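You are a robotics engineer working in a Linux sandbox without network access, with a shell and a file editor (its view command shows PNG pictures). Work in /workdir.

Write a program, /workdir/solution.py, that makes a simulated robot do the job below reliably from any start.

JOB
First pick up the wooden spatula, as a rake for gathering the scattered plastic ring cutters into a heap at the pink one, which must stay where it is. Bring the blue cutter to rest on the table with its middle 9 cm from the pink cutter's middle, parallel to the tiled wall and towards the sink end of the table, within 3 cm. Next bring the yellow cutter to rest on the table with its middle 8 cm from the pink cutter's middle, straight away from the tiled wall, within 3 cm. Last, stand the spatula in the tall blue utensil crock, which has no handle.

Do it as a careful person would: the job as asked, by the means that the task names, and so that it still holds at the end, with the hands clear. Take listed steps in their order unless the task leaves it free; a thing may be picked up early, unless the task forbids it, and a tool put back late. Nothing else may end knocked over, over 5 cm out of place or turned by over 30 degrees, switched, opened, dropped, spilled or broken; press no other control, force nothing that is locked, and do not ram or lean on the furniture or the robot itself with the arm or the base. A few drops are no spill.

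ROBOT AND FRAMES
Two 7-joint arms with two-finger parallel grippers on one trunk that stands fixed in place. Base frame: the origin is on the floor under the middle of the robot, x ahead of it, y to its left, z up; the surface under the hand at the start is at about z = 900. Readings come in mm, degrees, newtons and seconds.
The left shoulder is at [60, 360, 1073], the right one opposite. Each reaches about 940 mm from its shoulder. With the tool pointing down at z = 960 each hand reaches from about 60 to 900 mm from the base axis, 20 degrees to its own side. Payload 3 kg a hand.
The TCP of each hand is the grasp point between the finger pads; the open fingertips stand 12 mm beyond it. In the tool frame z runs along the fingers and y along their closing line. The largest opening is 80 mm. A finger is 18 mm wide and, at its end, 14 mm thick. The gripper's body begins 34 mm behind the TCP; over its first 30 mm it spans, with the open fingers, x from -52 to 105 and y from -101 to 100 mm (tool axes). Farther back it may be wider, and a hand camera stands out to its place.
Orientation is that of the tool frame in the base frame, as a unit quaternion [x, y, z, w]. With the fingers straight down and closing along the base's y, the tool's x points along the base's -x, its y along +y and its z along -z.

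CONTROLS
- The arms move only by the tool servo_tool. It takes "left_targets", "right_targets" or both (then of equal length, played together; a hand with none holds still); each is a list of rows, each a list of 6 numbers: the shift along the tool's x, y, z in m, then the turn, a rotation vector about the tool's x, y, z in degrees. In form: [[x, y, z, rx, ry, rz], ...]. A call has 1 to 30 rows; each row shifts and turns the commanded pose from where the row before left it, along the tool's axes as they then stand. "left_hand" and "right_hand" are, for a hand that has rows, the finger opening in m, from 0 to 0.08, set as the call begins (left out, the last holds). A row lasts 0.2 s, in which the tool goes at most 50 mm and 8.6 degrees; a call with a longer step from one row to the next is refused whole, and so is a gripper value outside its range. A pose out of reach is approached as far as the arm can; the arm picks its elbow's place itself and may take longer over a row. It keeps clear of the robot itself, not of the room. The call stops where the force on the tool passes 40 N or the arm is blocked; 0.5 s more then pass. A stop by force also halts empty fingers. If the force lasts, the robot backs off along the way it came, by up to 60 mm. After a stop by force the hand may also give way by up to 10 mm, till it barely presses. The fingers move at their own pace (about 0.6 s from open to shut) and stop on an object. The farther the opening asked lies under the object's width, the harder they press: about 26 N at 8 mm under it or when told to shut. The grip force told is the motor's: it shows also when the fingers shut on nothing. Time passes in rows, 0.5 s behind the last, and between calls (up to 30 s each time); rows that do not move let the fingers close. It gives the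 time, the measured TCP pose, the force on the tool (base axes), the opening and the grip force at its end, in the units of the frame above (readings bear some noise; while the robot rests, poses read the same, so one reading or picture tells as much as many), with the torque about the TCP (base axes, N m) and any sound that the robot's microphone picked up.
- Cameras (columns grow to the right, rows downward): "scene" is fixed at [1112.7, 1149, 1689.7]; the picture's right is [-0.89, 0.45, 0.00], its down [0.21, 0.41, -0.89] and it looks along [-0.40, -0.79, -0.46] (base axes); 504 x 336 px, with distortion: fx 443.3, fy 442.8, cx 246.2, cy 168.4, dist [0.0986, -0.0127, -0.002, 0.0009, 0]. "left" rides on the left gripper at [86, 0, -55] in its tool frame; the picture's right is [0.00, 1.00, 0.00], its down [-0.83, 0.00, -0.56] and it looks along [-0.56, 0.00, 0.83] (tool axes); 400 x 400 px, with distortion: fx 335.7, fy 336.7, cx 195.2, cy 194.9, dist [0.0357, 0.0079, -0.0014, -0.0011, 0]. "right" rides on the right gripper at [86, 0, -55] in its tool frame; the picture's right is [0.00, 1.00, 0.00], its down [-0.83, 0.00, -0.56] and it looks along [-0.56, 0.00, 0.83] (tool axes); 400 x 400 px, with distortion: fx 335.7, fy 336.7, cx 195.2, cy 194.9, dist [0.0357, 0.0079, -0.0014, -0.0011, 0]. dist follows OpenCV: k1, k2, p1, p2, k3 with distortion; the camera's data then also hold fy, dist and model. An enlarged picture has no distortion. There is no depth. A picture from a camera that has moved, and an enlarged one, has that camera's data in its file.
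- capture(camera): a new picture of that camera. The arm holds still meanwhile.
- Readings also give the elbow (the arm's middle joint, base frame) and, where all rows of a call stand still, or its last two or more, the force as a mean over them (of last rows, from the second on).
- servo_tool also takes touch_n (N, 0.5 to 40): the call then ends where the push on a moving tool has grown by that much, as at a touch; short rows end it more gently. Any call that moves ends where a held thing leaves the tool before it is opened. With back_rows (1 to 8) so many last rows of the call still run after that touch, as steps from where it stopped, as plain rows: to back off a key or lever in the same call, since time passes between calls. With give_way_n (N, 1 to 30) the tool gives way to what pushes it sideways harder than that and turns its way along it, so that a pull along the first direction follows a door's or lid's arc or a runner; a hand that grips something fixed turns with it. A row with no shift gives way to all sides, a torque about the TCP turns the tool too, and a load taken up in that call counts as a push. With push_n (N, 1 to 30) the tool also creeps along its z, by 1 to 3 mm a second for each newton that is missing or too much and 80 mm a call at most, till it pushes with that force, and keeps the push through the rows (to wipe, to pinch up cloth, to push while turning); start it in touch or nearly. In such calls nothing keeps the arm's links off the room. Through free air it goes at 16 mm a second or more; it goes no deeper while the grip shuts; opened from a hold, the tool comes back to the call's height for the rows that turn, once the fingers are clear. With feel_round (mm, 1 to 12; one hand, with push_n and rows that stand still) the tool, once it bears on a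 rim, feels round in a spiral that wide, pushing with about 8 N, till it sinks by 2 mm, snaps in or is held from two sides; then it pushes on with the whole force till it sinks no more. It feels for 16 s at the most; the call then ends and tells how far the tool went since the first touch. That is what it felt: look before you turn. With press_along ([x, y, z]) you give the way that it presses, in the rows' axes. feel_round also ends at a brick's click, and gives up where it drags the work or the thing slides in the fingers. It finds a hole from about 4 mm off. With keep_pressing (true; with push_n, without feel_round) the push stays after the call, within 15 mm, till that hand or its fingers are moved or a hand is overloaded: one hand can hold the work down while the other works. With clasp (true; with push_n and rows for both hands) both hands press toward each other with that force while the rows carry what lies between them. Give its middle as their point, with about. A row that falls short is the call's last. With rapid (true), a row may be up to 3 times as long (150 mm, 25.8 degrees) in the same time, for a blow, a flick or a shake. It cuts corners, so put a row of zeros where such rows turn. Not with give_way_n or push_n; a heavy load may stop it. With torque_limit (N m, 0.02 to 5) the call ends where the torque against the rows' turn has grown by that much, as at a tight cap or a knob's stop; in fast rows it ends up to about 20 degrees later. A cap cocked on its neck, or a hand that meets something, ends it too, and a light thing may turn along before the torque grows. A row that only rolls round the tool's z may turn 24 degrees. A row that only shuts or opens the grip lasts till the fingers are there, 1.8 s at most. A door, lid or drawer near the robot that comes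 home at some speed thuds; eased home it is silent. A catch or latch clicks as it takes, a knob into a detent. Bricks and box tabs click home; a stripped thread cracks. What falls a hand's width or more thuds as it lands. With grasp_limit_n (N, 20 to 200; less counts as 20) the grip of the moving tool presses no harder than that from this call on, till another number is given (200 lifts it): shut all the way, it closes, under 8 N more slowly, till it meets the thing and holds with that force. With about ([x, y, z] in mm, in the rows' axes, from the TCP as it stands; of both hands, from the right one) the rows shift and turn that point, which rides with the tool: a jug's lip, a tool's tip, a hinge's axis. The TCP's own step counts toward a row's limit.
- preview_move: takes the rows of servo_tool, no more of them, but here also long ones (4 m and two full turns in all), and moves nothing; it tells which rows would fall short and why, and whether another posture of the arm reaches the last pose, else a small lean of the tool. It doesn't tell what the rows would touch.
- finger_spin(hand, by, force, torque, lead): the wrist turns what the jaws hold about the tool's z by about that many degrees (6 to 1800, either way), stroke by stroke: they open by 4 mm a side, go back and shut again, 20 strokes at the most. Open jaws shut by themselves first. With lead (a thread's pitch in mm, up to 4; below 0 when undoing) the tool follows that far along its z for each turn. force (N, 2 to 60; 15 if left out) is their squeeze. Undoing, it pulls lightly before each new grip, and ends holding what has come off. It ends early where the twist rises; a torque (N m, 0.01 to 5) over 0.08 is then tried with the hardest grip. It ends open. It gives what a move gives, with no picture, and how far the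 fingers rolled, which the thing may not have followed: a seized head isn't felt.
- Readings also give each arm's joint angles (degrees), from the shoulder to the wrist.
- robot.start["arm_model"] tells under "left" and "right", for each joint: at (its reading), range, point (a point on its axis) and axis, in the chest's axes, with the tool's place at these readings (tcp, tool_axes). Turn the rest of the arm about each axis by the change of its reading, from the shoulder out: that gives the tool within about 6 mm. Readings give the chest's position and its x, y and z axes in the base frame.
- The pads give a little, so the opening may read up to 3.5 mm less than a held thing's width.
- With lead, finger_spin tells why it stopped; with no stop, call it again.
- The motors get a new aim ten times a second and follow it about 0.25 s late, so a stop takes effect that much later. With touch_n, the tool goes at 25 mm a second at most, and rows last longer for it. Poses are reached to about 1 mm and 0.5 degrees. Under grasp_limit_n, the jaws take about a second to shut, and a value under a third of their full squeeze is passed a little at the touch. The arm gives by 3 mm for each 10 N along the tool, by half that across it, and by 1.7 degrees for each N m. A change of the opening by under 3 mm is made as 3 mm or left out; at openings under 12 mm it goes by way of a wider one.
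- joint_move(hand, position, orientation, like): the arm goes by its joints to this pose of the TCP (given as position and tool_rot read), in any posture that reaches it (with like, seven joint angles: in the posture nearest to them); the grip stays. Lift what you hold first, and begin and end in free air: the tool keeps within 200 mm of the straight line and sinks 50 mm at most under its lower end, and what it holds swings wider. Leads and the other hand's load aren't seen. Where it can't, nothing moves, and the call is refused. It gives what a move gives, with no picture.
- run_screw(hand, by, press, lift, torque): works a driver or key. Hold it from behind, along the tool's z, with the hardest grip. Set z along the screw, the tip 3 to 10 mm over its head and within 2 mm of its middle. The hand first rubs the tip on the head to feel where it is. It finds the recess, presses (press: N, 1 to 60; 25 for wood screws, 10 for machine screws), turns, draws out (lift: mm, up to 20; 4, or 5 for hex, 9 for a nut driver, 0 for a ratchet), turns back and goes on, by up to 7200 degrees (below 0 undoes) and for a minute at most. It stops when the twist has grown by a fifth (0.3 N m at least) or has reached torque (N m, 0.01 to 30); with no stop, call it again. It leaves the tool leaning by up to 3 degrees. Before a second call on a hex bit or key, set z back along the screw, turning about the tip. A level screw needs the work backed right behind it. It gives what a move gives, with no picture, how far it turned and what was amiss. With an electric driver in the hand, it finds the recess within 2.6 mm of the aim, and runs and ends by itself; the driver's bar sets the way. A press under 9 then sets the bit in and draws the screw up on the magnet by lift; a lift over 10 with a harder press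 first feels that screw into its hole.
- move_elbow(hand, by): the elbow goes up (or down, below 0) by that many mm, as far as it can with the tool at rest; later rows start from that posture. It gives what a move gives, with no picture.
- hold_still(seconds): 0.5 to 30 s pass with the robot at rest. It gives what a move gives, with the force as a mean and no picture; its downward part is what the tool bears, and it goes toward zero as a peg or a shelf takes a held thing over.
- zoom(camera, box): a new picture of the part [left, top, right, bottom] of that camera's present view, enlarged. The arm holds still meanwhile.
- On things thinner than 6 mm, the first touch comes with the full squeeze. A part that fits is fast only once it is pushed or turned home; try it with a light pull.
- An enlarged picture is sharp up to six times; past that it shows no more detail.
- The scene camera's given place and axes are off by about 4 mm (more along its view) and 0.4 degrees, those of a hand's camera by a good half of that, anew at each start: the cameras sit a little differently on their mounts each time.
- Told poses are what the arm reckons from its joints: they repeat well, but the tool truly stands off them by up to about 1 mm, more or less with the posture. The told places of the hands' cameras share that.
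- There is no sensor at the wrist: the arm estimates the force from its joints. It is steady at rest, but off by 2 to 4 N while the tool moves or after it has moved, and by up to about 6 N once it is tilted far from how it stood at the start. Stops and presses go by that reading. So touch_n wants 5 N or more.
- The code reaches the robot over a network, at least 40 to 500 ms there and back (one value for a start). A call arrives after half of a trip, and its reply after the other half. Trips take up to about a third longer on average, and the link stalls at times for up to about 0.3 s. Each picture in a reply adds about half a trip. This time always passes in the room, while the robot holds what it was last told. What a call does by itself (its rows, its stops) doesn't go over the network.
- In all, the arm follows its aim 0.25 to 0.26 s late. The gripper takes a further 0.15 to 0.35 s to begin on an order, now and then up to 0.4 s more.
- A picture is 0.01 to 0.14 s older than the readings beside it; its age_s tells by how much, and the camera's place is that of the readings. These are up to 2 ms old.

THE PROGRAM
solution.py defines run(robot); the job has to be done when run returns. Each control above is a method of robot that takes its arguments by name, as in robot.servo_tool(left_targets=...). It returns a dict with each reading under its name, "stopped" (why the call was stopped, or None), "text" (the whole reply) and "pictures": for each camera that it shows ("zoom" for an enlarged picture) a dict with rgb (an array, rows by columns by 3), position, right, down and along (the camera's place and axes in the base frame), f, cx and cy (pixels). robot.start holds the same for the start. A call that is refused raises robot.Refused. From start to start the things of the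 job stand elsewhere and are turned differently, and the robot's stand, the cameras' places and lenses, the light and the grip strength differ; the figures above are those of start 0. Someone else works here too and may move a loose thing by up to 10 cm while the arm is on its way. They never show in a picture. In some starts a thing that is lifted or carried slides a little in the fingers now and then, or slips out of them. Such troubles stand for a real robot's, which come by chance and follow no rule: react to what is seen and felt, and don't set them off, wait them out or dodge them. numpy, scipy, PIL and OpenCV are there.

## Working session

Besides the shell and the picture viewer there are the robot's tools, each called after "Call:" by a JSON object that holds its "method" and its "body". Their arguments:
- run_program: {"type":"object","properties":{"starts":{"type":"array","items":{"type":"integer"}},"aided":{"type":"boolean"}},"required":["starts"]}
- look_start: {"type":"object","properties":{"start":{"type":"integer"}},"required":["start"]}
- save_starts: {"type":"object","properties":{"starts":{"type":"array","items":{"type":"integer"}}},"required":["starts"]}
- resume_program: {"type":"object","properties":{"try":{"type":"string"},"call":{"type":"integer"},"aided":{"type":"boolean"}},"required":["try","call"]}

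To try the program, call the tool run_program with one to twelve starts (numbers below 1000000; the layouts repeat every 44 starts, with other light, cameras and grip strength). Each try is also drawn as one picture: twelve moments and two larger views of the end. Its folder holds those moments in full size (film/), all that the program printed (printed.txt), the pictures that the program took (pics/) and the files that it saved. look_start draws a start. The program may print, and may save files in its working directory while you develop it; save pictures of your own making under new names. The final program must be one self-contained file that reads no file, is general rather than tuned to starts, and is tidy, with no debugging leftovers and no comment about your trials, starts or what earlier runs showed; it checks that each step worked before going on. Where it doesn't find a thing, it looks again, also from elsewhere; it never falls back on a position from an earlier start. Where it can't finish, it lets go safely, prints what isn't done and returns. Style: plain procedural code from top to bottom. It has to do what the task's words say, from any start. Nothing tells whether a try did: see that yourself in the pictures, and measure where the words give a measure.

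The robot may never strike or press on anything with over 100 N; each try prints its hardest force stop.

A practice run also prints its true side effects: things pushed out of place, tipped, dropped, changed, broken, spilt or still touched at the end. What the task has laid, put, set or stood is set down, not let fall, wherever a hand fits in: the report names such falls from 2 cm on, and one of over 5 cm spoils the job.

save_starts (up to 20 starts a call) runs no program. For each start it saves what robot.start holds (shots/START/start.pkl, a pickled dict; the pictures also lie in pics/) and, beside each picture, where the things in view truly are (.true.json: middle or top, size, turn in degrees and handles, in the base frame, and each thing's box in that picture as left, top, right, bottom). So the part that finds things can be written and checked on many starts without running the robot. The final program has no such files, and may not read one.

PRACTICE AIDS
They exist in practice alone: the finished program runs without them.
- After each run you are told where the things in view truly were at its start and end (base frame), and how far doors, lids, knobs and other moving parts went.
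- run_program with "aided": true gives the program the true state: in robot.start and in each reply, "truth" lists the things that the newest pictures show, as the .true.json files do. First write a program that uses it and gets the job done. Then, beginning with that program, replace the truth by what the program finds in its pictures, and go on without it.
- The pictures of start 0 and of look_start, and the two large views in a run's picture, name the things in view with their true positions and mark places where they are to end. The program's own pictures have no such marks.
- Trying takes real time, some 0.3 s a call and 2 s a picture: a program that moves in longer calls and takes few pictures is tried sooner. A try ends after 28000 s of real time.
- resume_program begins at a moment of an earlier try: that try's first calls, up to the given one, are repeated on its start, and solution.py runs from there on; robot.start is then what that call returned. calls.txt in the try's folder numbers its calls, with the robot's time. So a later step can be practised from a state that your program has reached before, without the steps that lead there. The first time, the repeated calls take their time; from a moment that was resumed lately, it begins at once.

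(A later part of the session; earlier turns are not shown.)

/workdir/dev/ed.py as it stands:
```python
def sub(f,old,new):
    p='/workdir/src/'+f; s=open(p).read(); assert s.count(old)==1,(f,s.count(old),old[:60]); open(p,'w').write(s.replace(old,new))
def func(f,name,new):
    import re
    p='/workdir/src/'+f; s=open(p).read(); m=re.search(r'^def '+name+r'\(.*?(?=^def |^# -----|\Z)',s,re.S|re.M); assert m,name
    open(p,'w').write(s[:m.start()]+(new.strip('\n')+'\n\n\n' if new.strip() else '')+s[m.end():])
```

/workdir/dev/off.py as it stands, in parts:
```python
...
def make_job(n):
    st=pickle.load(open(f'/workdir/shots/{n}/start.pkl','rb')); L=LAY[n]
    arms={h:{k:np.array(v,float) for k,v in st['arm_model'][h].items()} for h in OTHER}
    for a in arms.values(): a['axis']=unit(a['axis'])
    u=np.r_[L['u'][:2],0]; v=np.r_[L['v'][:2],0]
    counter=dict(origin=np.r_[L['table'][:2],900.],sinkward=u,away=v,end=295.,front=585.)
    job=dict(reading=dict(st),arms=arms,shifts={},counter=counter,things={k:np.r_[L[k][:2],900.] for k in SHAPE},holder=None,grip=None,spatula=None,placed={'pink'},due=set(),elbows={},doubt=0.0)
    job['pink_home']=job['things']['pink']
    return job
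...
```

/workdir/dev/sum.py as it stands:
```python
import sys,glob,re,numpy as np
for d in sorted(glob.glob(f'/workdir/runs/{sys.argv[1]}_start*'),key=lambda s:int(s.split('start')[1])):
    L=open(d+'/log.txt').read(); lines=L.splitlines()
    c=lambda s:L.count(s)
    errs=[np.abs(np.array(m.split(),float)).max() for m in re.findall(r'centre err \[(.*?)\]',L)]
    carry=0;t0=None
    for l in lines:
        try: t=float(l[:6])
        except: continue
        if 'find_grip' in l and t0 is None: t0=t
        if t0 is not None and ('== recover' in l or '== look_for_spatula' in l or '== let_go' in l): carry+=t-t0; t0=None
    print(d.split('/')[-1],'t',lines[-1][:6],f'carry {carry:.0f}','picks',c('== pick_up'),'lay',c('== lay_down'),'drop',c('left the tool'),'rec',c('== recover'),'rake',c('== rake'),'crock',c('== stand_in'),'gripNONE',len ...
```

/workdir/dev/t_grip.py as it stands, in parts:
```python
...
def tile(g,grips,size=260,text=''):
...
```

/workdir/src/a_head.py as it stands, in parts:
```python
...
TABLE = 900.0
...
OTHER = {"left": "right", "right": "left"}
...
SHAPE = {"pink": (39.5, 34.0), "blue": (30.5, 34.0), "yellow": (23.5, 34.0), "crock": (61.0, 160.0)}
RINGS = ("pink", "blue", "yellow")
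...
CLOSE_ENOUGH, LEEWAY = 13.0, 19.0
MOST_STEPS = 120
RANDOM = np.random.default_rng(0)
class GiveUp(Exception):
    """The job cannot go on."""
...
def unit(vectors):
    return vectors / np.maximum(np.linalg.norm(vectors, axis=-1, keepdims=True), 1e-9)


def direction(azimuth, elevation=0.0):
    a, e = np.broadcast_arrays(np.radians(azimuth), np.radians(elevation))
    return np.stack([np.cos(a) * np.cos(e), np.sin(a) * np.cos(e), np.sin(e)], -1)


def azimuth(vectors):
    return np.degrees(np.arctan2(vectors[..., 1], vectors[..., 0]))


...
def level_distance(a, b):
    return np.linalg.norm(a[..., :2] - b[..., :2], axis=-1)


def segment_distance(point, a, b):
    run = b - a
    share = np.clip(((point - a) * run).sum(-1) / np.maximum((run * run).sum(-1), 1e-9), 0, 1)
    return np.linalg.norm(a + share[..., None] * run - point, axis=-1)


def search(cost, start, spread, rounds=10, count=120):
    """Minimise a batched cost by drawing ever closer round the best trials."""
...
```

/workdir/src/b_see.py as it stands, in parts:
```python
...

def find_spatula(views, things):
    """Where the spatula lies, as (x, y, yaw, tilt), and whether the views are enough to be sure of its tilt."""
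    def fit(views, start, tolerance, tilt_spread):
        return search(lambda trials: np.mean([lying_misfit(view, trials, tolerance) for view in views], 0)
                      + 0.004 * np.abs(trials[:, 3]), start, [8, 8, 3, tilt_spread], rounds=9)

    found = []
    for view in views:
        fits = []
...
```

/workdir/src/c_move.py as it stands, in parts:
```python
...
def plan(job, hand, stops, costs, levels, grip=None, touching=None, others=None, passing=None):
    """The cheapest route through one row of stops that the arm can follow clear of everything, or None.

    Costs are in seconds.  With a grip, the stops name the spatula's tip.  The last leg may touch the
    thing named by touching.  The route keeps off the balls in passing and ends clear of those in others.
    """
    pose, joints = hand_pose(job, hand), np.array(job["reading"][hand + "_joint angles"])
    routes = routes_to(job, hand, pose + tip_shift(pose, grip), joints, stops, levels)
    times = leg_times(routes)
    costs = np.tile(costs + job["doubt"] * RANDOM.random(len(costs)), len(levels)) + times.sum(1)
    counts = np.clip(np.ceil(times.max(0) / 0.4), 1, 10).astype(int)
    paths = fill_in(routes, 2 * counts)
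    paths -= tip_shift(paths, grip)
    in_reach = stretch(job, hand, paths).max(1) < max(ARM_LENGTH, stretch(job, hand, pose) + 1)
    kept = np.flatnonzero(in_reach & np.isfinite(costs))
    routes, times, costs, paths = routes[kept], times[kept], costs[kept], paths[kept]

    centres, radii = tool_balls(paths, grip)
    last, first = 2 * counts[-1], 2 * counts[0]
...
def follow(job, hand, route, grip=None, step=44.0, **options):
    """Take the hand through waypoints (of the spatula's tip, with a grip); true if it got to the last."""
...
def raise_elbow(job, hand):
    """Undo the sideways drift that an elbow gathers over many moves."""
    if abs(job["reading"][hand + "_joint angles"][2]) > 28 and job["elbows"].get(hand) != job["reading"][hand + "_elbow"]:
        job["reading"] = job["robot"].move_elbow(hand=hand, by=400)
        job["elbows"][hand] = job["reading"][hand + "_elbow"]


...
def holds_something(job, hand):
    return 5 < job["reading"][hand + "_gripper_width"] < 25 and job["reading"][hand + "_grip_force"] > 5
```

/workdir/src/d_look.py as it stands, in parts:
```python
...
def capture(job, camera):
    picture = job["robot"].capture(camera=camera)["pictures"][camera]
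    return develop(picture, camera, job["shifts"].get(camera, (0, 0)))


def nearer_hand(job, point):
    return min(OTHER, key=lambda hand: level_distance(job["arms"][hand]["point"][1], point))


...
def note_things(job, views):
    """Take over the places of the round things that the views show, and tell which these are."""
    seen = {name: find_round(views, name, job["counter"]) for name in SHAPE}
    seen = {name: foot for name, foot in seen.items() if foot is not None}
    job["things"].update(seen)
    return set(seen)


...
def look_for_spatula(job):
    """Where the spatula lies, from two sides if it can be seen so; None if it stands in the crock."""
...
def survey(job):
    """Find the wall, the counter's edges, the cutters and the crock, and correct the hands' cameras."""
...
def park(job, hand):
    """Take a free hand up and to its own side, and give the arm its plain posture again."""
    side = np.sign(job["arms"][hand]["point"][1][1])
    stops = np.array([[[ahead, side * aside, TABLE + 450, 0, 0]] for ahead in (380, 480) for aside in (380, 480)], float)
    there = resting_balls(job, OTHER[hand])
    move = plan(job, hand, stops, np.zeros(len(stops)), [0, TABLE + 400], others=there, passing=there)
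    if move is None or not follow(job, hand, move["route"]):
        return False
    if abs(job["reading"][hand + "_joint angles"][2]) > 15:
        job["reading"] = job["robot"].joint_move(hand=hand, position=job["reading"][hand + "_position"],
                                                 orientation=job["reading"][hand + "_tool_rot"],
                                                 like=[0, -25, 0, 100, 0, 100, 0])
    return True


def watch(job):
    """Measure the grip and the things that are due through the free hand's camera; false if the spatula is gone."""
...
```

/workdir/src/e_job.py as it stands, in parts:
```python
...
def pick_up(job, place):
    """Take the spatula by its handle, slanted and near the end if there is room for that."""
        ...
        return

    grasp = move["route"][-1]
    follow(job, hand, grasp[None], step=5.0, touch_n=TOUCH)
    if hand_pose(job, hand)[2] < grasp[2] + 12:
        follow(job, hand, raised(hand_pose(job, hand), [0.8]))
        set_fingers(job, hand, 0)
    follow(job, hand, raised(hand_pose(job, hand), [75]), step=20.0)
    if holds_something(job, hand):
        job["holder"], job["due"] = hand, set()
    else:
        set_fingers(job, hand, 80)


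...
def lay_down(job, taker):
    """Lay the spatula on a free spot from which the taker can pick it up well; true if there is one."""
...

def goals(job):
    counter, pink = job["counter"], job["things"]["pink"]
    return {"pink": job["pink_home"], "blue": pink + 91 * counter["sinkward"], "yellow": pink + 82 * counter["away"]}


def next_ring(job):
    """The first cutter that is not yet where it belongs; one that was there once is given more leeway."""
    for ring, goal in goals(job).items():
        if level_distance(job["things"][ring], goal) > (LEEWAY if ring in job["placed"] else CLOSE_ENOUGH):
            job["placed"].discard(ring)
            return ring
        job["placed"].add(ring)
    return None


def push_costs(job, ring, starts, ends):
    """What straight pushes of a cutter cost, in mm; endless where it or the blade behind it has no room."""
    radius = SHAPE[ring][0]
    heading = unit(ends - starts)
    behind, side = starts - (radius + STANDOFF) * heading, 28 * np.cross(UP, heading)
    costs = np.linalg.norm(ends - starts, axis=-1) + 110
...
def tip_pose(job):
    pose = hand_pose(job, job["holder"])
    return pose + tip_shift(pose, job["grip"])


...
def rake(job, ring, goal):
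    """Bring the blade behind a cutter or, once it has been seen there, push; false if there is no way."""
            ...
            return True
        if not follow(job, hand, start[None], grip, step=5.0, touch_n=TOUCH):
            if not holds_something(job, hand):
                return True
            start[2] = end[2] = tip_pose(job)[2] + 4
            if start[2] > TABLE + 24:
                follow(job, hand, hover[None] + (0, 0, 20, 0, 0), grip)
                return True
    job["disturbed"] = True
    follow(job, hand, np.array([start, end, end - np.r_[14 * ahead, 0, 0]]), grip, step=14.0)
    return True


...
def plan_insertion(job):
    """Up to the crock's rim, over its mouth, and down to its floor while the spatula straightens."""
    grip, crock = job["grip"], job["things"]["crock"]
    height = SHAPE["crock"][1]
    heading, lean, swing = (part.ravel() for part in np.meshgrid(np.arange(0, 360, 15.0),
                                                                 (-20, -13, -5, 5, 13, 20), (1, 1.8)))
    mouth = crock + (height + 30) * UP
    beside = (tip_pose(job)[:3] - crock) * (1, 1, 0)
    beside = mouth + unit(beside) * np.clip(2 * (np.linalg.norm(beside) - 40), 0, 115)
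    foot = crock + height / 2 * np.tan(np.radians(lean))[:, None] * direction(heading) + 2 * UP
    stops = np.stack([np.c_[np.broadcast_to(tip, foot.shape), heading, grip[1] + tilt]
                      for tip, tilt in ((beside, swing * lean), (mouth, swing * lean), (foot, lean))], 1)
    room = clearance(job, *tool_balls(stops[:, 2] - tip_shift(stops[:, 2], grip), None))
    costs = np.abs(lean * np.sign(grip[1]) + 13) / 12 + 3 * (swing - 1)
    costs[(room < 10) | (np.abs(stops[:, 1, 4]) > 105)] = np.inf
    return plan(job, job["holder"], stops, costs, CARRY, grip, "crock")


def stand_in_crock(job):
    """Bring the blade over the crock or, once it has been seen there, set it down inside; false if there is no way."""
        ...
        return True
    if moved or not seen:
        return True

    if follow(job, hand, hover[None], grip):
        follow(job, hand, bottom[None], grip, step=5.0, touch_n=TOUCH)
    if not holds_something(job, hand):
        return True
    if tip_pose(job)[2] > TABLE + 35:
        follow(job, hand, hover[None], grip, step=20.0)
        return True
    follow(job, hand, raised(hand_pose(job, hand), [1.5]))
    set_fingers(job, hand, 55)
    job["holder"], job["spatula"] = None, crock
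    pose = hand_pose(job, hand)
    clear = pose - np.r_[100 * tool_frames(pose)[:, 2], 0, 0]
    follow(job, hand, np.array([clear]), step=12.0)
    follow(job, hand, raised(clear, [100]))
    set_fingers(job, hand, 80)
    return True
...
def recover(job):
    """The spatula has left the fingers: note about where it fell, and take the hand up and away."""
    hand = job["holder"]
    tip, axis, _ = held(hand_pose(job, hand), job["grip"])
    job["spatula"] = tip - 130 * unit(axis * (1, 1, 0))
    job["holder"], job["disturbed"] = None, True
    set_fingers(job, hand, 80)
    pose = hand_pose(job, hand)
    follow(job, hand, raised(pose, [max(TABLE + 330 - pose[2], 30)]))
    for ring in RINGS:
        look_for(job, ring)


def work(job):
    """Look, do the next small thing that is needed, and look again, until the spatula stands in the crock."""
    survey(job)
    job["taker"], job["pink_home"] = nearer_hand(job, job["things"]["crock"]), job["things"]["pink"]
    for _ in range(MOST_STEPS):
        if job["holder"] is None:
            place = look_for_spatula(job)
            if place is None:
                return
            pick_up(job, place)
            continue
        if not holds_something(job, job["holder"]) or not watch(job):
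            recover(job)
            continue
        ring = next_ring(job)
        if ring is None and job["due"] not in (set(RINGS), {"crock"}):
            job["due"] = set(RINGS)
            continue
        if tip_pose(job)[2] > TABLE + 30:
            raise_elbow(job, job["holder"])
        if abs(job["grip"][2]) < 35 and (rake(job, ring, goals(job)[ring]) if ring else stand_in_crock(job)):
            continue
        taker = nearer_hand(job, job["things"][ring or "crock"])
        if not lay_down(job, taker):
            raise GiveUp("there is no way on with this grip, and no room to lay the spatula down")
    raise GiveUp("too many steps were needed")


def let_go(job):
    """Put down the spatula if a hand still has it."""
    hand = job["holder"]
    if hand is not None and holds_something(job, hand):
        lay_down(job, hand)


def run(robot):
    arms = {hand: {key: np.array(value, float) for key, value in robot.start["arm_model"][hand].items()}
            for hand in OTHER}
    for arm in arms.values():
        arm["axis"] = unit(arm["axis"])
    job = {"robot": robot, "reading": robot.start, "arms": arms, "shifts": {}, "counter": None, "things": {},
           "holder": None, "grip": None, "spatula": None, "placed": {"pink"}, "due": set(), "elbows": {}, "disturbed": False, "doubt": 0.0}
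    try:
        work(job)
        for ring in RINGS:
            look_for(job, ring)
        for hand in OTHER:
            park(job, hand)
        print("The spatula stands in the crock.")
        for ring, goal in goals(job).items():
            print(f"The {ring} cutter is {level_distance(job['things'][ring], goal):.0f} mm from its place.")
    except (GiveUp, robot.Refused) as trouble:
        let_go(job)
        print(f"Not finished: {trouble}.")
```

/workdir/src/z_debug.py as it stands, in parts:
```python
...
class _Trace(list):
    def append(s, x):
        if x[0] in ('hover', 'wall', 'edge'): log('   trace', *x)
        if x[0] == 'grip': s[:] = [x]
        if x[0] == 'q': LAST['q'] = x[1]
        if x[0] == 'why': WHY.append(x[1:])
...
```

```bash
cd /workdir && python3 - <<'EOF'
import sys; sys.path.insert(0,'dev')
from ed import *
sub('c_move.py','''    costs = np.tile(costs + job["doubt"] * RANDOM.random(len(costs)), len(levels)) + times.sum(1)
''','''    costs = np.tile(costs + direction(stops[:, -1, 3]) @ job["bias"], len(levels)) + times.sum(1)
''')
sub('d_look.py','''    job["things"].update(seen)
    return set(seen)''','''    if "pink" in seen:
        if job["pink_home"] is not None and not job["near_pink"]:
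            shift = seen["pink"] - job["things"]["pink"]
            job["pink_home"] = job["pink_home"] + shift * (np.linalg.norm(shift) > LEEWAY)
        job["near_pink"] = False
    job["things"].update(seen)
    return set(seen)''')
sub('d_look.py','''    """Take over the places of the round things that the views show, and tell which these are."""
''','''    """Take over the places of the round things that the views show, and tell which these are.

    If the pink cutter has moved while the spatula was nowhere near it, it now belongs at its new place.
    """
''')
sub('e_job.py','''    job["disturbed"] = True
    follow(job, hand, np.array([start, end''','''    job["near_pink"] |= segment_distance(job["things"]["pink"][:2], start[:2], end[:2]) < 160
    follow(job, hand, np.array([start, end''')
sub('e_job.py','job["holder"], job["disturbed"] = None, True','job["holder"], job["near_pink"] = None, True')
sub('e_job.py','''    if holds_something(job, hand):
        job["holder"], job["due"] = hand, set()
    else:
''','''    job["near_pink"] = True
    if holds_something(job, hand):
        job["holder"], job["due"] = hand, set()
    else:
''')
sub('e_job.py','''    costs = np.abs(lean * np.sign(grip[1]) + 13) / 12 + 3 * (swing - 1)
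''','''    sight = azimuth(crock - job["arms"][OTHER[job["holder"]]]["point"][1])
    costs = (np.abs(lean * np.sign(grip[1]) + 13) / 12 + 3 * (swing - 1)
             - 2.5 * np.abs(np.sin(np.radians(2 * (heading - sight)))))
''')
sub('e_job.py','''    if tip_pose(job)[2] > TABLE + 35:
        follow(job, hand, hover[None], grip, step=20.0)
        return True
''','''    note_things(job, [capture(job, OTHER[hand])])
    if tip_pose(job)[2] > TABLE + 35 or level_distance(tip_pose(job), job["things"]["crock"]) > SHAPE["crock"][0]:
        follow(job, hand, hover[None], grip, step=20.0)
        return True
''')
func('e_job.py','goals','''
def goals(job):
    counter, pink = job["counter"], job["things"]["pink"]
    return {"pink": job["pink_home"], "blue": pink + 91 * counter["sinkward"], "yellow": pink + 82 * counter["away"]}
''')
func('e_job.py','next_ring','''
def next_ring(job):
    """The first cutter that is not yet where it belongs, or else one that is in its way, and where to take it."""
    for ring, goal in goals(job).items():
        if level_distance(job["things"][ring], goal) <= (LEEWAY if ring in job["placed"] else CLOSE_ENOUGH):
            job["placed"].add(ring)
            continue
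        job["placed"].discard(ring)
        for other in RINGS[RINGS.index(ring) + 1:]:
            room = SHAPE[ring][0] + SHAPE[other][0]
            if level_distance(job["things"][other], goal) < room + 5:
                return other, goal + (room + 45) * unit(job["things"][other] - goal)
        return ring, goal
    return None, None
''')
func('e_job.py','work','''
def work(job):
    """Look, do the next small thing that is needed, and look again, until the spatula stands in the crock."""
    survey(job)
    job["taker"], job["pink_home"] = nearer_hand(job, job["things"]["crock"]), job["things"]["pink"]
    idle, to_go, dead_ends = 0, 0.0, 0
    for _ in range(MOST_STEPS):
        # When the cutters get no further, all plans lean towards another heading for a while.
        before, to_go = to_go, sum(level_distance(job["things"][ring], goal) for ring, goal in goals(job).items())
        idle = 0 if abs(to_go - before) > 10 else idle + 1
        if idle % 8 == 0:
            job["bias"] = min(idle / 4, 6) * direction(RANDOM.uniform(0, 360))

        if job["holder"] is None:
            place = look_for_spatula(job)
            if place is None:
                return
            pick_up(job, place)
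            continue
        if not holds_something(job, job["holder"]) or not watch(job):
            recover(job)
            continue
        ring, goal = next_ring(job)
        if ring is None and job["due"] not in (set(RINGS), {"crock"}):
            job["due"] = set(RINGS)
            continue
        if tip_pose(job)[2] > TABLE + 30:
            raise_elbow(job, job["holder"])
        if abs(job["grip"][2]) < 35 and (rake(job, ring, goal) if ring else stand_in_crock(job)):
            continue
        dead_ends = dead_ends + 1 if idle > 2 else 1
        taker = nearer_hand(job, job["things"][ring or "crock"])
        if not lay_down(job, OTHER[taker] if dead_ends % 3 == 0 else taker):
            raise GiveUp("there is no way on with this grip, and no room to lay the spatula down")
    raise GiveUp("too many steps were needed")
''')
sub('e_job.py','''"elbows": {}, "disturbed": False, "doubt": 0.0}''','''"elbows": {},
           "pink_home": None, "near_pink": False, "bias": np.zeros(3)}''')
EOF
sed -i "s/doubt=0.0)/bias=np.zeros(3))/" dev/off.py; python3 dev/t_plan.py 50 | cut -c1-170 | awk '{print $2,$5,$(NF-6),$(NF-7)}' | tr '\n' '|'; python3 dev/build.py
```

```text
0 1.7 20 obs|1 4.0 21 obs|2 0.9 16 obs|3 9.2 30 obs|4 4.9 18 obs|5 2.1 30 obs|6 2.2 14 obs|7 4.6 8 obs|8 2.3 12 obs|9 5.0 17 obs|10 6.5 31 obs|11 1.9 18 obs|12 2.0 16 obs|13 2.6 14 obs|14 2.2 19 obs|15 7.6 35 obs|16 4.3 15 obs|17 2.5 20 obs|18 0.8 17 obs|19 5.2 23 obs|1311 lines
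```

Call:
{"method": "run_program", "body": {"starts": [3,4,5,7,9,15], "aided": true}}

```text
start 3: the program ran to its end; ended at 277 s after 150 calls; force stops 0; side effects: none; picture: runs/015_start3/film.png
truly, at the start (base frame, mm): wooden spatula middle [626.0, 185.0, 906.0], turned 84.0 degrees; round dough cutter middle [443.0, -40.0, 917.0], turned -146.0 degrees; table right end top [834.0, -283.0, 900.0], turned -135.0 degrees; small dough cutter middle [618.0, -287.0, 917.0], turned -131.0 degrees; table front strip top [986.0, 499.0, 900.0], turned -135.0 degrees; utensil crock middle [955.0, 566.0, 980.0], turned -29.0 degrees
truly, at the end (base frame, mm): wooden spatula middle [994.0, 460.0, 906.0], turned -158.0 degrees; round dough cutter middle [674.0, -15.0, 917.0], turned -151.0 degrees; table right end top [834.0, -283.0, 900.0], turned -135.0 degrees; small dough cutter middle [683.0, 104.0, 917.0], turned -119.0 degrees; table front strip top [986.0, 499.0, 900.0], turned -135.0 degrees; utensil crock middle [955.0, 566.0, 980.0], turned -29.0 degrees; mug middle [795.0, -350.0, 947.0], turned 165.0 degrees; large dough cutter middle [744.0, 48.0, 917.0], turned -135.0 degrees; sponge middle [704.0, -449.0, 916.0]; dough scrap middle [1066.0, 285.0, 904.0]; measuring jug middle [1008.0, -322.0, 972.0], turned -165.0 degrees; dough round middle [1075.0, 249.0, 905.0]; kettle lid middle [918.0, -518.0, 1115.0], turned to -0.0 degrees (shut 0.0, open 82.0); dough round middle [1110.0, 299.0, 906.0]
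truly, parts that move: pan cupboard door turns from 0 (shut) to 108 (open) degrees: 0 at the start, 0 to 0 on the way, 0 at the end; kettle lid turns from 0 (shut) to 82 (open) degrees: -0 at the start, -0 to -0 on the way, -0 at the end
Not finished: neither hand can get at the spatula.
clock 276.1

start 4: the program ran to its end; ended at 301 s after 159 calls; force stops 0; side effects: none; picture: runs/015_start4/film.png
truly, at the start (base frame, mm): wooden spatula middle [746.0, 105.0, 906.0], turned -24.0 degrees; round dough cutter middle [542.0, -6.0, 917.0], turned -160.0 degrees; table right end top [834.0, -283.0, 900.0], turned -135.0 degrees; small dough cutter middle [566.0, -305.0, 917.0], turned -114.0 degrees; table front strip top [986.0, 499.0, 900.0], turned -135.0 degrees; utensil crock middle [969.0, 391.0, 980.0], turned 38.0 degrees
truly, at the end (base frame, mm): wooden spatula middle [939.0, 415.0, 1041.0], turned -28.0 degrees; round dough cutter middle [602.0, -74.0, 917.0], turned -166.0 degrees; table right end top [834.0, -283.0, 900.0], turned -135.0 degrees; small dough cutter middle [611.0, 38.0, 917.0], turned -95.0 degrees; utensil crock middle [969.0, 391.0, 980.0], turned 38.0 degrees
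truly, parts that move: kettle switch turns from 0 (shut) to 14 (open) degrees: 0 at the start, 0 to 0 on the way, 0 at the end; kettle lid turns from 0 (shut) to 82 (open) degrees: -0 at the start, -0 to -0 on the way, -0 at the end; pan cupboard door turns from 0 (shut) to 108 (open) degrees: 0 at the start, 0 to 0 on the way, 0 at the end
The spatula stands in the crock.
The pink cutter is 5 mm from its place.
The blue cutter is 9 mm from its place.
The yellow cutter is 2 mm from its place.
clock 300.5

start 5: the program ran to its end; ended at 249 s after 139 calls; force stops 0; side effects: none; picture: runs/015_start5/film.png
truly, at the start (base frame, mm): wooden spatula middle [391.0, 54.0, 906.0], turned 11.0 degrees; round dough cutter middle [386.0, -291.0, 917.0], turned -71.0 degrees; table right end top [840.0, -260.0, 900.0], turned -90.0 degrees; small dough cutter middle [614.0, -317.0, 917.0], turned -78.0 degrees; table front strip top [395.0, 400.0, 900.0], turned -90.0 degrees; utensil crock middle [353.0, 498.0, 980.0], turned 113.0 degrees; large dough cutter middle [554.0, -75.0, 917.0], turned -90.0 degrees
truly, at the end (base frame, mm): wooden spatula middle [434.0, 170.0, 906.0], turned 90.0 degrees; round dough cutter middle [554.0, -157.0, 917.0], turned -65.0 degrees; table right end top [840.0, -260.0, 900.0], turned -90.0 degrees; small dough cutter middle [471.0, -76.0, 917.0], turned -74.0 degrees; table front strip top [395.0, 400.0, 900.0], turned -90.0 degrees; utensil crock middle [353.0, 498.0, 980.0], turned 113.0 degrees; large dough cutter middle [554.0, -75.0, 917.0], turned -90.0 degrees; dough scrap middle [602.0, 305.0, 904.0]; dough round middle [634.0, 286.0, 905.0]; dough round middle [624.0, 346.0, 906.0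]
truly, parts that move: kettle lid turns from 0 (shut) to 82 (open) degrees: -0 at the start, -0 to -0 on the way, -0 at the end; right table cupboard door turns from 0 (shut) to 108 (open) degrees: 0 at the start, 0 to 0 on the way, 0 at the end
Not finished: the spatula is not to be seen in the hand.
clock 248.6

start 7: the program ran to its end; ended at 481 s after 304 calls; force stops 0; side effects: none; picture: runs/015_start7/film.png
truly, at the start (base frame, mm): wooden spatula middle [423.0, -17.0, 906.0], turned 79.0 degrees; round dough cutter middle [395.0, -241.0, 917.0], turned 158.0 degrees; table right end top [790.0, -310.0, 900.0], turned -90.0 degrees; small dough cutter middle [522.0, -392.0, 917.0], turned -112.0 degrees; utensil crock middle [292.0, 399.0, 980.0], turned 49.0 degrees; large dough cutter middle [531.0, -190.0, 917.0], turned -90.0 degrees
truly, at the end (base frame, mm): wooden spatula middle [324.0, 407.0, 1036.0], turned -165.0 degrees; round dough cutter middle [526.0, -273.0, 917.0], turned 162.0 degrees; table right end top [790.0, -310.0, 900.0], turned -90.0 degrees; small dough cutter middle [448.0, -192.0, 917.0], turned -105.0 degrees; table front strip top [345.0, 350.0, 900.0], turned -90.0 degrees; utensil crock middle [292.0, 399.0, 980.0], turned 49.0 degrees; dough round middle [574.0, 296.0, 906.0]; dough scrap middle [552.0, 255.0, 904.0]; dough round middle [584.0, 236.0, 905.0]; dough sheet middle [689.0, 334.0, 904.0]; silicone baking mat middle [750.0, 350.0, 900.0], its own corners [[499.0, 700.0, 900.0], [499.0, 0.0, 900.0], [1002.0, 0.0, 900.0], [1002.0, 700.0, 900.0]], 99% lying open
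truly, parts that move: kettle switch turns from 0 (shut) to 14 (open) degrees: 0 at the start, 0 to 0 on the way, 0 at the end; kettle lid turns from 0 (shut) to 82 (open) degrees: -0 at the start, -0 to -0 on the way, -0 at the end
The spatula stands in the crock.
The pink cutter is 1 mm from its place.
The blue cutter is 9 mm from its place.
The yellow cutter is 2 mm from its place.
clock 480.7

start 9: the program ran to its end; ended at 708 s after 447 calls; force stops 0; side effects: none; picture: runs/015_start9/film.png
truly, at the start (base frame, mm): wooden spatula middle [686.0, 206.0, 906.0], turned 25.0 degrees; round dough cutter middle [465.0, -38.0, 917.0], turned -25.0 degrees; table right end top [905.0, -283.0, 900.0], turned -135.0 degrees; small dough cutter middle [589.0, -213.0, 917.0], turned 61.0 degrees; table front strip top [1057.0, 499.0, 900.0], turned -135.0 degrees; utensil crock middle [956.0, 365.0, 980.0], turned 126.0 degrees
truly, at the end (base frame, mm): wooden spatula middle [918.0, 346.0, 1045.0], turned 34.0 degrees; round dough cutter middle [692.0, -78.0, 917.0], turned -24.0 degrees; table right end top [905.0, -283.0, 900.0], turned -135.0 degrees; small dough cutter middle [697.0, 41.0, 917.0], turned 63.0 degrees; table front strip top [1057.0, 499.0, 900.0], turned -135.0 degrees; utensil crock middle [956.0, 365.0, 980.0], turned 126.0 degrees
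truly, parts that move: kettle lid turns from 0 (shut) to 82 (open) degrees: -0 at the start, -0 to -0 on the way, -0 at the end; pan cupboard door turns from 0 (shut) to 108 (open) degrees: 0 at the start, 0 to 0 on the way, 0 at the end
The spatula stands in the crock.
The pink cutter is 0 mm from its place.
The blue cutter is 3 mm from its place.
The yellow cutter is 4 mm from its place.
clock 707.7

start 15: the program ran to its end; ended at 329 s after 184 calls; force stops 0; side effects: none; picture: runs/015_start15/film.png
truly, at the start (base frame, mm): wooden spatula middle [663.0, 218.0, 906.0], turned 136.0 degrees; round dough cutter middle [495.0, 79.0, 917.0], turned -151.0 degrees; table right end top [834.0, -283.0, 900.0], turned -135.0 degrees; small dough cutter middle [488.0, -191.0, 917.0], turned 114.0 degrees; utensil crock middle [902.0, 506.0, 980.0], turned -29.0 degrees
truly, at the end (base frame, mm): wooden spatula middle [888.0, 470.0, 1042.0], turned 62.0 degrees; round dough cutter middle [696.0, -50.0, 917.0], turned -144.0 degrees; table right end top [834.0, -283.0, 900.0], turned -135.0 degrees; small dough cutter middle [701.0, 65.0, 917.0], turned 133.0 degrees; utensil crock middle [902.0, 506.0, 980.0], turned -29.0 degrees
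truly, parts that move: kettle lid turns from 0 (shut) to 82 (open) degrees: -0 at the start, -0 to -0 on the way, -0 at the end; kettle switch turns from 0 (shut) to 14 (open) degrees: 0 at the start, 0 to 0 on the way, 0 at the end
The spatula stands in the crock.
The pink cutter is 1 mm from its place.
The blue cutter is 7 mm from its place.
The yellow cutter is 6 mm from its place.
clock 328.7
```

```bash
cd /workdir; cat > dev/tl.py <<'EOF'
import sys,re
# compact timeline: tl.py run t0 t1
d='/workdir/runs/'+sys.argv[1]; t0=float(sys.argv[2]) if len(sys.argv)>2 else 0; t1=float(sys.argv[3]) if len(sys.argv)>3 else 1e9
out=[]
def sq(s): return re.sub(r'\s+',' ',s).replace('[ ','[').replace('.]',']').replace('. ',' ')
for l in open(d+'/log.txt'):
    try: t=float(l[:6])
    except: continue
    if not t0<=t<=t1: continue
    s=sq(l[6:].strip())
    if s.startswith('=='): out.append(f"\n{t:.0f} "+s[3:].split(' pink')[0].strip())
    elif s.startswith('find_grip'): m=re.match(r'find_grip \S+ (\S+) (\[.*?\])',s); out.append(('G' if m[1]=='ok' else 'G!')+m[2])
    elif s.startswith('plan'):
        w=s.split()
        out.append(f"P{w[2][0]}NONE" if 'NONE' in s else f"P{w[2][0]}{float(w[6]):.0f}")
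    elif s.startswith('follow'):
        w=s.split(); m=re.search(r' to (\[.*?\])',s)
        out.append(w[2][0].upper()+m[1]+('' if w[3]=='ok' else 'DROP' if 'left the tool' in s else 'touch' if 'changed by' in s else 'FORCE' if 'limit' in s else 'FAIL'))
    elif s.startswith('find_spatula') and 'None' not in s: out.append('S'+re.search(r'\[.*?\]',s)[0])
    elif s.startswith(('move_elbow','joint_move')): out.append(s[:5])
print(' '.join(out))
EOF
python3 dev/sum.py 015; python3 dev/tl.py 015_start3 225; python3 dev/tl.py 015_start5 190
```

```text
015_start3 t  276.1 carry 148 picks 4 lay 2 drop 1 rec 1 rake 23 crock 2 gripNONE 0 planNONE 4 FAIL 0 err [2. 3.] 
015_start4 t  300.5 carry 166 picks 3 lay 2 drop 0 rec 0 rake 17 crock 5 gripNONE 1 planNONE 2 FAIL 0 err [2. 5.] 
015_start5 t  247.0 carry 170 picks 1 lay 1 drop 0 rec 0 rake 26 crock 1 gripNONE 5 planNONE 0 FAIL 0 err [3. 5.] 
015_start7 t  478.5 carry 368 picks 1 lay 0 drop 0 rec 0 rake 74 crock 3 gripNONE 0 planNONE 1 FAIL 24 err [3. 5.] 
015_start9 t  706.4 carry 353 picks 15 lay 8 drop 7 rec 3 rake 33 crock 11 gripNONE 2 planNONE 8 FAIL 9 err [3. 6.] 
015_start15 t  328.7 carry 234 picks 2 lay 1 drop 0 rec 0 rake 28 crock 6 gripNONE 10 planNONE 1 FAIL 1 err [2. 9.] 
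R[518 76 1036 -270 -36] 
229 look_for_spatula S[528., 48., -82., 0] Pr5 R[513 -20 1202 -311 -17] S[519., -20., -90., 0] 
231 pick_up [519 -20 -90 0] Pl6 Pr3 R[460 -127 1133 28 5] L[519 77 954 90 -40] L[519 77 909 90 -40]touch L[519 77 916 90 -40] L[519 77 992 90 -40] G[240 49 -2] G[239 49 -2] 
251 stand_in_crock Pl15 Pr36 R[769 21 1214 72 52] L[967 570 1090 45 85]DROP 
260 recover L[803 368 1315 45 85] 
264 look_for Pl5 L[569 64 1156 -4 19] 
268 look_for blue Pr4 R[660 -173 1151 84 16] 
271 look_for yellow Pl1 
271 look_for_spatula S[887., 431., -173., 0] Pl5 L[727 322 1137 34 8] move_ S[997., 460., -158., 0] 
276 pick_up [997 460 -158 0] PlNONE PrNONE 
276 let_go
L[465 -112 907 -99 41] G[244 41 -2] G[243 41 -2] Pr7 R[459 -218 1141 -327 10] move_ G[249 43 -1] 
197 stand_in_crock Pl2 Pr73 L[365 501 1090 -75 30] G![249 43 -1] Pr62 G![249 43 -1] Pr74 G![249 43 -1] Pr86 G![249 43 -1] Pr98 G![249 43 -1] Pr110 
212 look_for crock Pr28 Pr40 Pr40 Pr7 R[531 -424 1112 37 -9] move_ Pr8 R[460 -124 1146 -34 13] move_ Pr7 R[451 162 1153 -44 17] move_ Pr10 R[621 28 1189 106 38] move_ 
233 let_go 
233 lay_down left Pl1 Pr12 R[257 -89 1256 -305 19] L[436 317 904 -90 -41] L[436 317 874 -90 -41]touch L[436 63 1036 -90 -41]
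```

```bash
cd /workdir && awk '$1>=196 && $1<=212' runs/015_start5/log.txt | grep -E "plan|follow|grip" | cut -c1-250 | head -9; python3 dev/tl.py 015_start7 100 190 | cut -c1-200; python3 dev/tl.py 015_start9 | cut -c1-230 | awk 'NR>8' | grep -v "look_for " | head -90
```

```text
 197.4    find_grip 0.02s ok [249.  43.  -1.] blade 0.89 all 0.62 centre err [ 1.  4. -3.]
 197.4    plan 0.50s left n=288 #86 cost 2.1 lvl 1090 end [360. 519. 902. -75.  30.] q [ 12. -49. -37. 144.   3.  78. -90.] why [[567, 50, 49, 50, 45, 45]]
 197.4    plan 0.81s right n=253 #0 cost 73.2 lvl 1141 end [ 460. -218. 1141.   33.   10.] q [ 158.   37. -146.  140.   27.   65.  -35.] why [[188, 50, 3, 50, 0, 0], [188, 50, 0, 50, 0, 0], [188, 50, 5, 50, 0, 0]]
 202.8    follow 0.00s left ok to [ 365.  501. 1090.  -75.   30.] at [ 380.  452. 1344.  -75.   30.] q [ 19. -43. -31. 115.   9.  99. -79.] F [ 1. -2. -2.] w 11.2   
 202.8    find_grip 0.02s NONE [249.  43.  -1.] blade 0.00 all 0.00
 202.8    plan 0.49s right n=253 #0 cost 62.3 lvl 1141 end [ 460. -218. 1141.   33.   10.] q [ 158.   37. -146.  139.   27.   65.  -35.] why [[309, 50, 11, 50, 0, 0], [309, 50, 2, 50, 0, 0], [309, 50, 2, 50, 0, 0]]
 204.6    find_grip 0.02s NONE [249.  43.  -1.] blade 0.00 all 0.00
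 204.6    plan 0.57s right n=253 #0 cost 74.3 lvl 1141 end [ 460. -218. 1141.   33.   10.] q [ 158.   37. -146.  139.   27.   65.  -35.] why [[311, 50, 11, 50, 0, 0], [311, 50, 4, 50, 0, 0], [311, 50, 1, 50, 0, 0]]
 206.4    find_grip 0.02s NONE [249.  43.  -1.] blade 0.00 all 0.00
R[369 -469 1171 -264 28] move_ L[346 -231 952 -196 -13]FAIL G[227 49 -2] move_ 
106 rake blue at [395 -245] off 142 Pl3 Pr4 L[347 -230 952 -197 -13]FAIL G[227 49 -2] 
108 rake blue at [395 -245] off 142 Pl3 Pr4 L[347 -230 952 -197 -13]FAIL G[227 49 -1] 
112 rake blue at [395 -245] off 142 Pl3 Pr4 L[347 -230 952 -197 -13]FAIL G[227 49 -1] 
114 rake blue at [395 -245] off 142 Pl3 Pr4 L[347 -230 952 -197 -13]FAIL G[227 49 -1] 
118 rake blue at [395 -244] off 142 Pl3 Pr4 L[347 -230 952 -197 -13]FAIL G[227 49 -2] 
120 rake blue at [395 -245] off 142 Pl3 Pr4 L[347 -230 952 -197 -13]FAIL G[227 49 -2] 
123 rake blue at [395 -245] off 142 Pl4 Pr2 L[347 -230 952 -197 -13]FAIL G[229 48 -1] 
126 rake blue at [395 -245] off 142 Pl4 Pr2 L[347 -230 952 -197 -14]FAIL G[229 48 -1] 
129 rake blue at [395 -245] off 142 Pl4 Pr2 L[347 -230 952 -197 -14]FAIL G[229 48 -1] 
132 rake blue at [395 -245] off 142 Pl4 Pr2 L[347 -230 952 -197 -14]FAIL G[229 48 -1] 
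134 rake blue at [395 -245] off 142 Pl4 Pr2 L[347 -230 952 -197 -14]FAIL G[229 48 -1] 
137 rake blue at [395 -245] off 142 Pl4 Pr2 L[347 -230 952 -197 -14]FAIL G[228 44 2] 
140 rake blue at [395 -245] off 142 Pl4 Pr2 L[347 -230 952 -197 -18]FAIL G[228 44 2] 
142 rake blue at [395 -245] off 142 Pl4 Pr2 L[347 -230 952 -197 -18]FAIL G[228 44 2] 
144 rake blue at [395 -245] off 142 Pl2 Pr7 L[347 -230 952 -197 -18]FAIL G[228 44 2] 
147 rake blue at [395 -245] off 142 Pl2 Pr7 L[347 -230 952 -197 -18]FAIL G[228 44 2] 
150 rake blue at [395 -245] off 142 Pl2 Pr7 L[347 -230 952 -197 -18]FAIL G[229 44 3] 
153 rake blue at [395 -245] off 142 Pl2 Pr7 L[347 -230 952 -197 -18]FAIL G[229 44 3] 
156 rake blue at [395 -245] off 142 Pl2 Pr7 L[347 -230 952 -197 -18]FAIL G[229 44 3] 
159 rake blue at [395 -245] off 143 Pl2 Pr7 L[347 -230 952 -197 -18]FAIL G[229 44 3] 
162 rake blue at [395 -245] off 142 Pl2 Pr7 L[347 -230 952 -197 -18]FAIL G[229 44 3] 
164 rake blue at [395 -245] off 142 Pl2 Pr7 L[347 -230 952 -197 -18]FAIL G[229 44 3] 
167 rake blue at [395 -244] off 142 Pl3 Pr4 R[318 -378 1246 -287 13] L[370 -201 952 -240 -4] G[228 43 7] 
174 rake blue at [393 -245] off 143 Pl1 Pr4 L[368 -201 952 -240 -5] L[368 -201 907 -240 -5] L[395 -248 907 -240 -5] G[228 42 7] 
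182 rake blue at [418 -283] off 113 Pl3 Pr4 R[332 -379 1159 65 21] G[228 42 7] 
185 rake blue at [418 -282] off 112 Pl4 Pr7 R[315 -572 1264 76 24]
85 rake blue at [465 -34] off 230 Pl3 Pr6 R[280 -208 1265 38 24] G[240 39 -7] 
90 rake blue at [467 -38] off 228 Pl4 Pr3 L[409 -28 952 -10 21] L[409 -28 907 -10 21] L[513 -46 907 -10 21] G[241 42 -7] 
98 rake blue at [559 -53] off 135 Pl2 Pr5 R[373 -213 1265 34 24] G[240 41 -7] 
100 rake blue at [559 -53] off 136 Pl2 Pr3 L[568 -54 907 -10 41] G[238 42 -5] 
104 rake blue at [612 -60] off 82 Pl1 Pr3 L[622 -62 907 -11 42] G[236 43 -4] 
109 rake blue at [666 -72] off 30 Pl1 Pr4 R[462 -213 1261 35 22] G[239 42 -4] 
111 rake blue at [668 -71] off 27 Pl2 Pr4 L[649 -66 907 -13 42] G[238 43 -4] 
114 rake yellow at [589 -212] off 284 Pl6 Pr10 R[438 -388 1262 54 23] L[591 -264 952 -88 61] G[240 43 0] move_ 
122 rake yellow at [588 -210] off 282 Pl3 Pr8 R[270 -499 1458 45 20] G[240 46 0] 
126 rake yellow at [586 -208] off 287 Pl3 Pr5 L[588 -261 952 -88 64] L[588 -261 907 -88 64] L[584 -160 907 -88 64] G[242 45 1] 
133 rake yellow at [585 -117] off 210 Pl2 Pr8 R[375 -217 1263 32 23] G[240 45 1] 
137 rake yellow at [587 -122] off 206 Pl2 Pr5 L[603 -63 907 -105 45] G[242 44 1] 
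143 rake yellow at [613 -27] off 119 Pl2 Pr16 R[503 -373 1276 71 30] L[579 -55 952 -141 26] G[240 43 2] move_ 
149 rake yellow at [612 -31] off 122 Pl1 Pr13 L[580 -60 952 -138 25] L[580 -60 907 -138 25] L[654 8 907 -138 25] G[238 42 5] 
157 rake yellow at [683 34] off 26 Pl1 Pr19 R[301 27 1192 -1 39] move_ G[244 44 -2] 
164 rake yellow at [681 32] off 27 Pl1 Pr18 R[506 -376 1196 69 42] move_ G[241 42 5] 
171 rake yellow at [682 33] off 26 Pl1 Pr21 R[301 27 1192 -1 39] move_ G[243 43 -2] 
178 rake yellow at [682 32] off 25 Pl1 Pr21 R[507 -376 1196 69 42] move_ G[239 42 4] 
184 rake yellow at [682 34] off 28 Pl1 Pr17 R[301 28 1192 -1 39] move_ G[249 44 0] 
191 rake yellow at [681 32] off 25 Pl1 Pr21 R[506 -376 1196 69 42] move_ G[239 42 4] 
197 rake yellow at [682 34] off 29 Pl1 Pr17 R[301 28 1192 -1 39] move_ G[244 43 -1] 
203 rake yellow at [681 32] off 28 Pl1 Pr16 R[506 -376 1196 69 42] move_ G[240 42 5] 
210 rake yellow at [682 33] off 27 Pl1 Pr16 R[301 27 1192 -2 39] move_ G[243 43 -1] 
216 rake yellow at [682 32] off 27 Pl1 Pr17 R[506 -376 1196 69 42] move_ G[239 42 3] 
223 rake yellow at [682 33] off 27 Pl1 Pr18 R[301 27 1192 -1 39] move_ G[243 43 -2] 
230 rake yellow at [682 32] off 26 Pl1 Pr21 R[507 -376 1196 69 42] move_ G[239 42 1] 
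236 rake yellow at [681 33] off 27 Pl1 Pr24 R[655 -168 1172 87 28] G[239 43 -2] 
239 rake yellow at [681 32] off 23 Pl1 Pr25 R[595 -174 1174 70 29] G[241 43 -1] 
242 rake yellow at [684 34] off 22 Pl1 Pr26 R[300 -51 1276 11 30]DROP 
244 recover L[602 -39 1230 -137 25] 
251 look_for_spatula S[549., -106., -133., 0] Pr4 R[462 -128 1136 27 7] S[549., -86., 43., -0] Pr7 R[617 -276 1157 110 20] S[542., -91., 44., 1] 
257 pick_up [542 -91 44 1] Pl2 Pr4 L[472 -158 955 -136 -41] L[472 -158 910 -136 -41]touch L[472 -159 916 -137 -41] L[472 -158 991 -137 -41] G[240 46 12] 
270 rake yellow at [683 35] off 20 Pl1 Pr15 L[649 9 952 -143 -16] G[243 45 11] 
273 rake yellow at [683 35] off 21 Pl0 Pr15 L[648 8 952 -143 -17] L[648 8 907 -143 -17] L[668 23 907 -143 -17]DROP 
280 recover L[496 -109 1230 -143 -17] 
289 look_for_spatula S[561., -80., 43., 0] Pr4 R[525 -104 1125 50 0] S[610., -20., 37., 1] Pr9 R[679 -100 1138 131 8] S[548., -66., 38., 1] 
296 pick_up [548 -66 38 1] Pl3 Pr5 R[695 -186 1244 -242 12] L[471 -125 955 -142 -41] L[471 -125 910 -142 -41]touch L[472 -125 916 -142 -40] L[472 -125 991 -142 -40] G[240 49 0] G[240 49 0] 
310 stand_in_crock PlNONE 
310 lay_down left Pl-1 Pr4 L[628 60 931 -150 -41] L[628 60 901 -150 -41]touch L[415 -63 1035 -150 -41] 
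320 look_for_spatula S[534., 7., -139., 0] Pr4 S[497., -11., 30., 0] 
320 pick_up [497 -11 30 0] Pl1 Pr4 L[412 -59 954 -150 -40] L[412 -59 909 -150 -40]touch L[413 -59 916 -150 -40] L[413 -58 990 -150 -40]DROP 
334 look_for_spatula S[494., -28., 35., 0] Pr4 S[484., -10., 29., 0] 
334 pick_up [484 -10 29 0] Pl1 Pr4 R[555 -75 1143 -267 11] L[399 -58 954 -151 -40] L[399 -58 909 -151 -40]touch L[400 -58 916 -151 -40] L[400 -58 991 -151 -40]DROP 
349 look_for_spatula S[534., 5., -149., 0] Pr6 R[596 -186 1157 -237 20] S[478., -8., 24., 0] 
351 pick_up [478 -8 24 0] Pl1 Pr3 L[390 -48 954 -156 -40] L[390 -48 909 -156 -40]touch L[390 -48 916 -156 -40] L[390 -48 991 -156 -40] G[238 50 8] G[238 49 8] Pr6 R[647 5 1132 -376 5] G![241 50 1] 
367 stand_in_crock PlNONE 
367 lay_down left Pl-1 Pr6 R[480 -174 1148 84 14] L[628 60 931 -150 -41] L[628 60 901 -150 -41]touch L[416 -62 1038 -150 -40] 
380 look_for_spatula S[528., -6., -143., 0] Pr5 R[477 -269 1164 86 24] S[498., -12., 30., 0] 
381 pick_up [498 -12 30 0] Pl2 Pr4 R[500 -174 1165 72 24] L[414 -61 954 -150 -40] L[414 -61 909 -150 -40]touch L[414 -61 916 -150 -40] L[414 -61 991 -150 -40]DROP 
396 look_for_spatula S[514., -31., 33., 0] Pr6 R[504 -21 1198 -57 -20] S[494., -12., 30., 0] 
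400 pick_up [494 -12 30 0] Pl2 Pr4 R[457 85 1230 -30 3] L[410 -60 954 -150 -40] L[410 -60 909 -150 -40]touch L[410 -60 916 -150 -40] L[410 -60 991 -150 -40] G[242 43 -17] G[242 43 -18] 
413 stand_in_crock PlNONE 
413 lay_down right Pl3 Pr12 R[613 13 1254 57 18] L[847 390 905 -120 -41]DROP 
418 recover L[484 -5 1230 -143 -40]FAIL 
426 look_for_spatula S[508., -21., -146., 0] Pl4 S[504., -8., 32., 0] 
426 pick_up [504 -8 32 0] Pr15 Pl5 L[497 275 1254 -74 18] R[438 -50 954 212 -30] R[438 -50 909 212 -30]touch R[438 -50 916 -148 -30] R[438 -50 991 -148 -30]DROP 
448 look_for_spatula S[513., -34., -155., 0] Pr7 R[436 -96 1138 -307 8] S[498., -5., 33., 0] 
454 pick_up [498 -5 33 0] Pr16 Pl1 R[417 -57 955 213 -15] R[417 -57 910 213 -15]touch R[417 -56 915 -147 -15] R[417 -56 990 -147 -15] G[242 74 -19] G[242 74 -19] 
469 stand_in_crock PrNONE 
469 lay_down left Pr-1 Pl10 L[287 128 1347 -26 14] R[588 -166 930 -270 -16] R[588 -166 900 -270 -16]touch R[588 79 1035 90 -16] 
486 look_for_spatula S[597., -23., -90., 0] Pr2 R[619 -94 1219 112 -4] S[586., -13., -90., 0] 
488 pick_up [586 -13 -90 0] Pl1 Pr1 R[676 -195 1152 -230 17] L[586 84 954 90 -40] L[586 84 909 90 -40]touch L[586 84 916 90 -40] L[586 84 991 90 -40] G[239 46 -10] G[239 46 -11] Pr8 R[568 -50 1157 -349 20] G![238 46 -1] move_ 
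509 stand_in_crock PlNONE 
509 lay_down left Pl-4 Pr4 R[674 -103 1140 135 10] L[588 -168 917 90 -41] L[588 -168 887 90 -41]touch L[587 78 1036 -270 -41] 
522 look_for_spatula S[597., -32., -90., 0] Pr-1 S[586., -20., -89., 0] 
522 pick_up [586 -20 -89 0] move_ Pl-2 Pr-2 L[584 77 954 -269 -40] L[584 77 909 -269 -40]touch L[584 78 916 -269 -40] L[584 78 991 -269 -40] G[240 47 -10] G[241 47 -10] Pr10 R[481 -55 1171 -351 27] move_ G[240 47 2] move_ 
542 stand_in_crock PlNONE 
542 lay_down right Pl-4 Pr4 R[456 -119 1136 34 7] L[542 -214 921 -270 -41] L[542 -214 891 -270 -41]touch L[542 32 1036 90 -41] 
554 look_for_spatula S[552., -85., -90., 0] Pr2 S[543., -66., -90., 0] 
554 pick_up [543 -66 -90 0] Pr-1 Pl21 L[276 101 1183 -42 34] R[543 31 954 90 -40] R[543 31 909 90 -40]touch R[544 31 916 90 -40] R[544 31 991 -270 -40] G[242 43 2] G[242 43 3] Pl4 L[670 278 1341 -78 10]FAIL G[240 43 4] Pl6 L[666 3
594 stand_in_crock PrNONE 
594 lay_down left Pr1 Pl0 L[282 114 1257 -34 19] R[542 -213 906 90 -41] R[542 -213 876 90 -41]touch R[542 32 1036 -270 -41] 
608 look_for_spatula S[551., -84., -90., 0] Pr0 R[459 -15 1134 -30 6] S[543., -67., -90., 0] 
612 pick_up [543 -67 -90 0] Pl7 Pr-2 R[458 -104 1224 -24 -0] L[542 31 954 90 -40] L[542 31 909 90 -40]touch L[542 32 916 -270 -40] L[541 32 991 -270 -40] G[241 49 0] G[241 49 0] 
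629 stand_in_crock PlNONE 
629 lay_down left Pl-3 Pr6 R[298 42 1254 7 18] L[456 -0 931 -330 -41] L[456 -0 901 -330 -41]touch L[670 123 1036 30 -41] 
643 look_for_spatula S[596., 65., -150., 0] Pl-1 L[544 74 1210 3 -11] S[585., 74., -150., 0] 
645 pick_up [585 74 -150 0] Pl-2 Pr-2 L[669 123 954 30 -40] L[669 123 909 30 -40]touch L[669 122 916 30 -40] L[669 122 990 30 -40] G[236 49 -0] G[235 49 -0] 
657 stand_in_crock Pl8 Pr22 R[774 -75 1297 70 42] L[952 366 1090 30 69] G[236 48 -2] 
667 stand_in_crock Pl3 Pr15 R[774 -80 1214 69 52] G[236 48 -1] 
670 stand_in_crock Pl3 Pr13 L[957 371 1090 30 61] L[973 380 902 30 61]touch L[916 348 1149 30 61] L[841 305 1197 30 61] L[841 305 1297 30 61] 
690 look_for_spatula Pl10 L[827 310 1145 25 12] 
700 park left Pl2 L[480 380 1350 0 0] 
703 park right Pr2 R[480 -380 1350 0 0] joint
```

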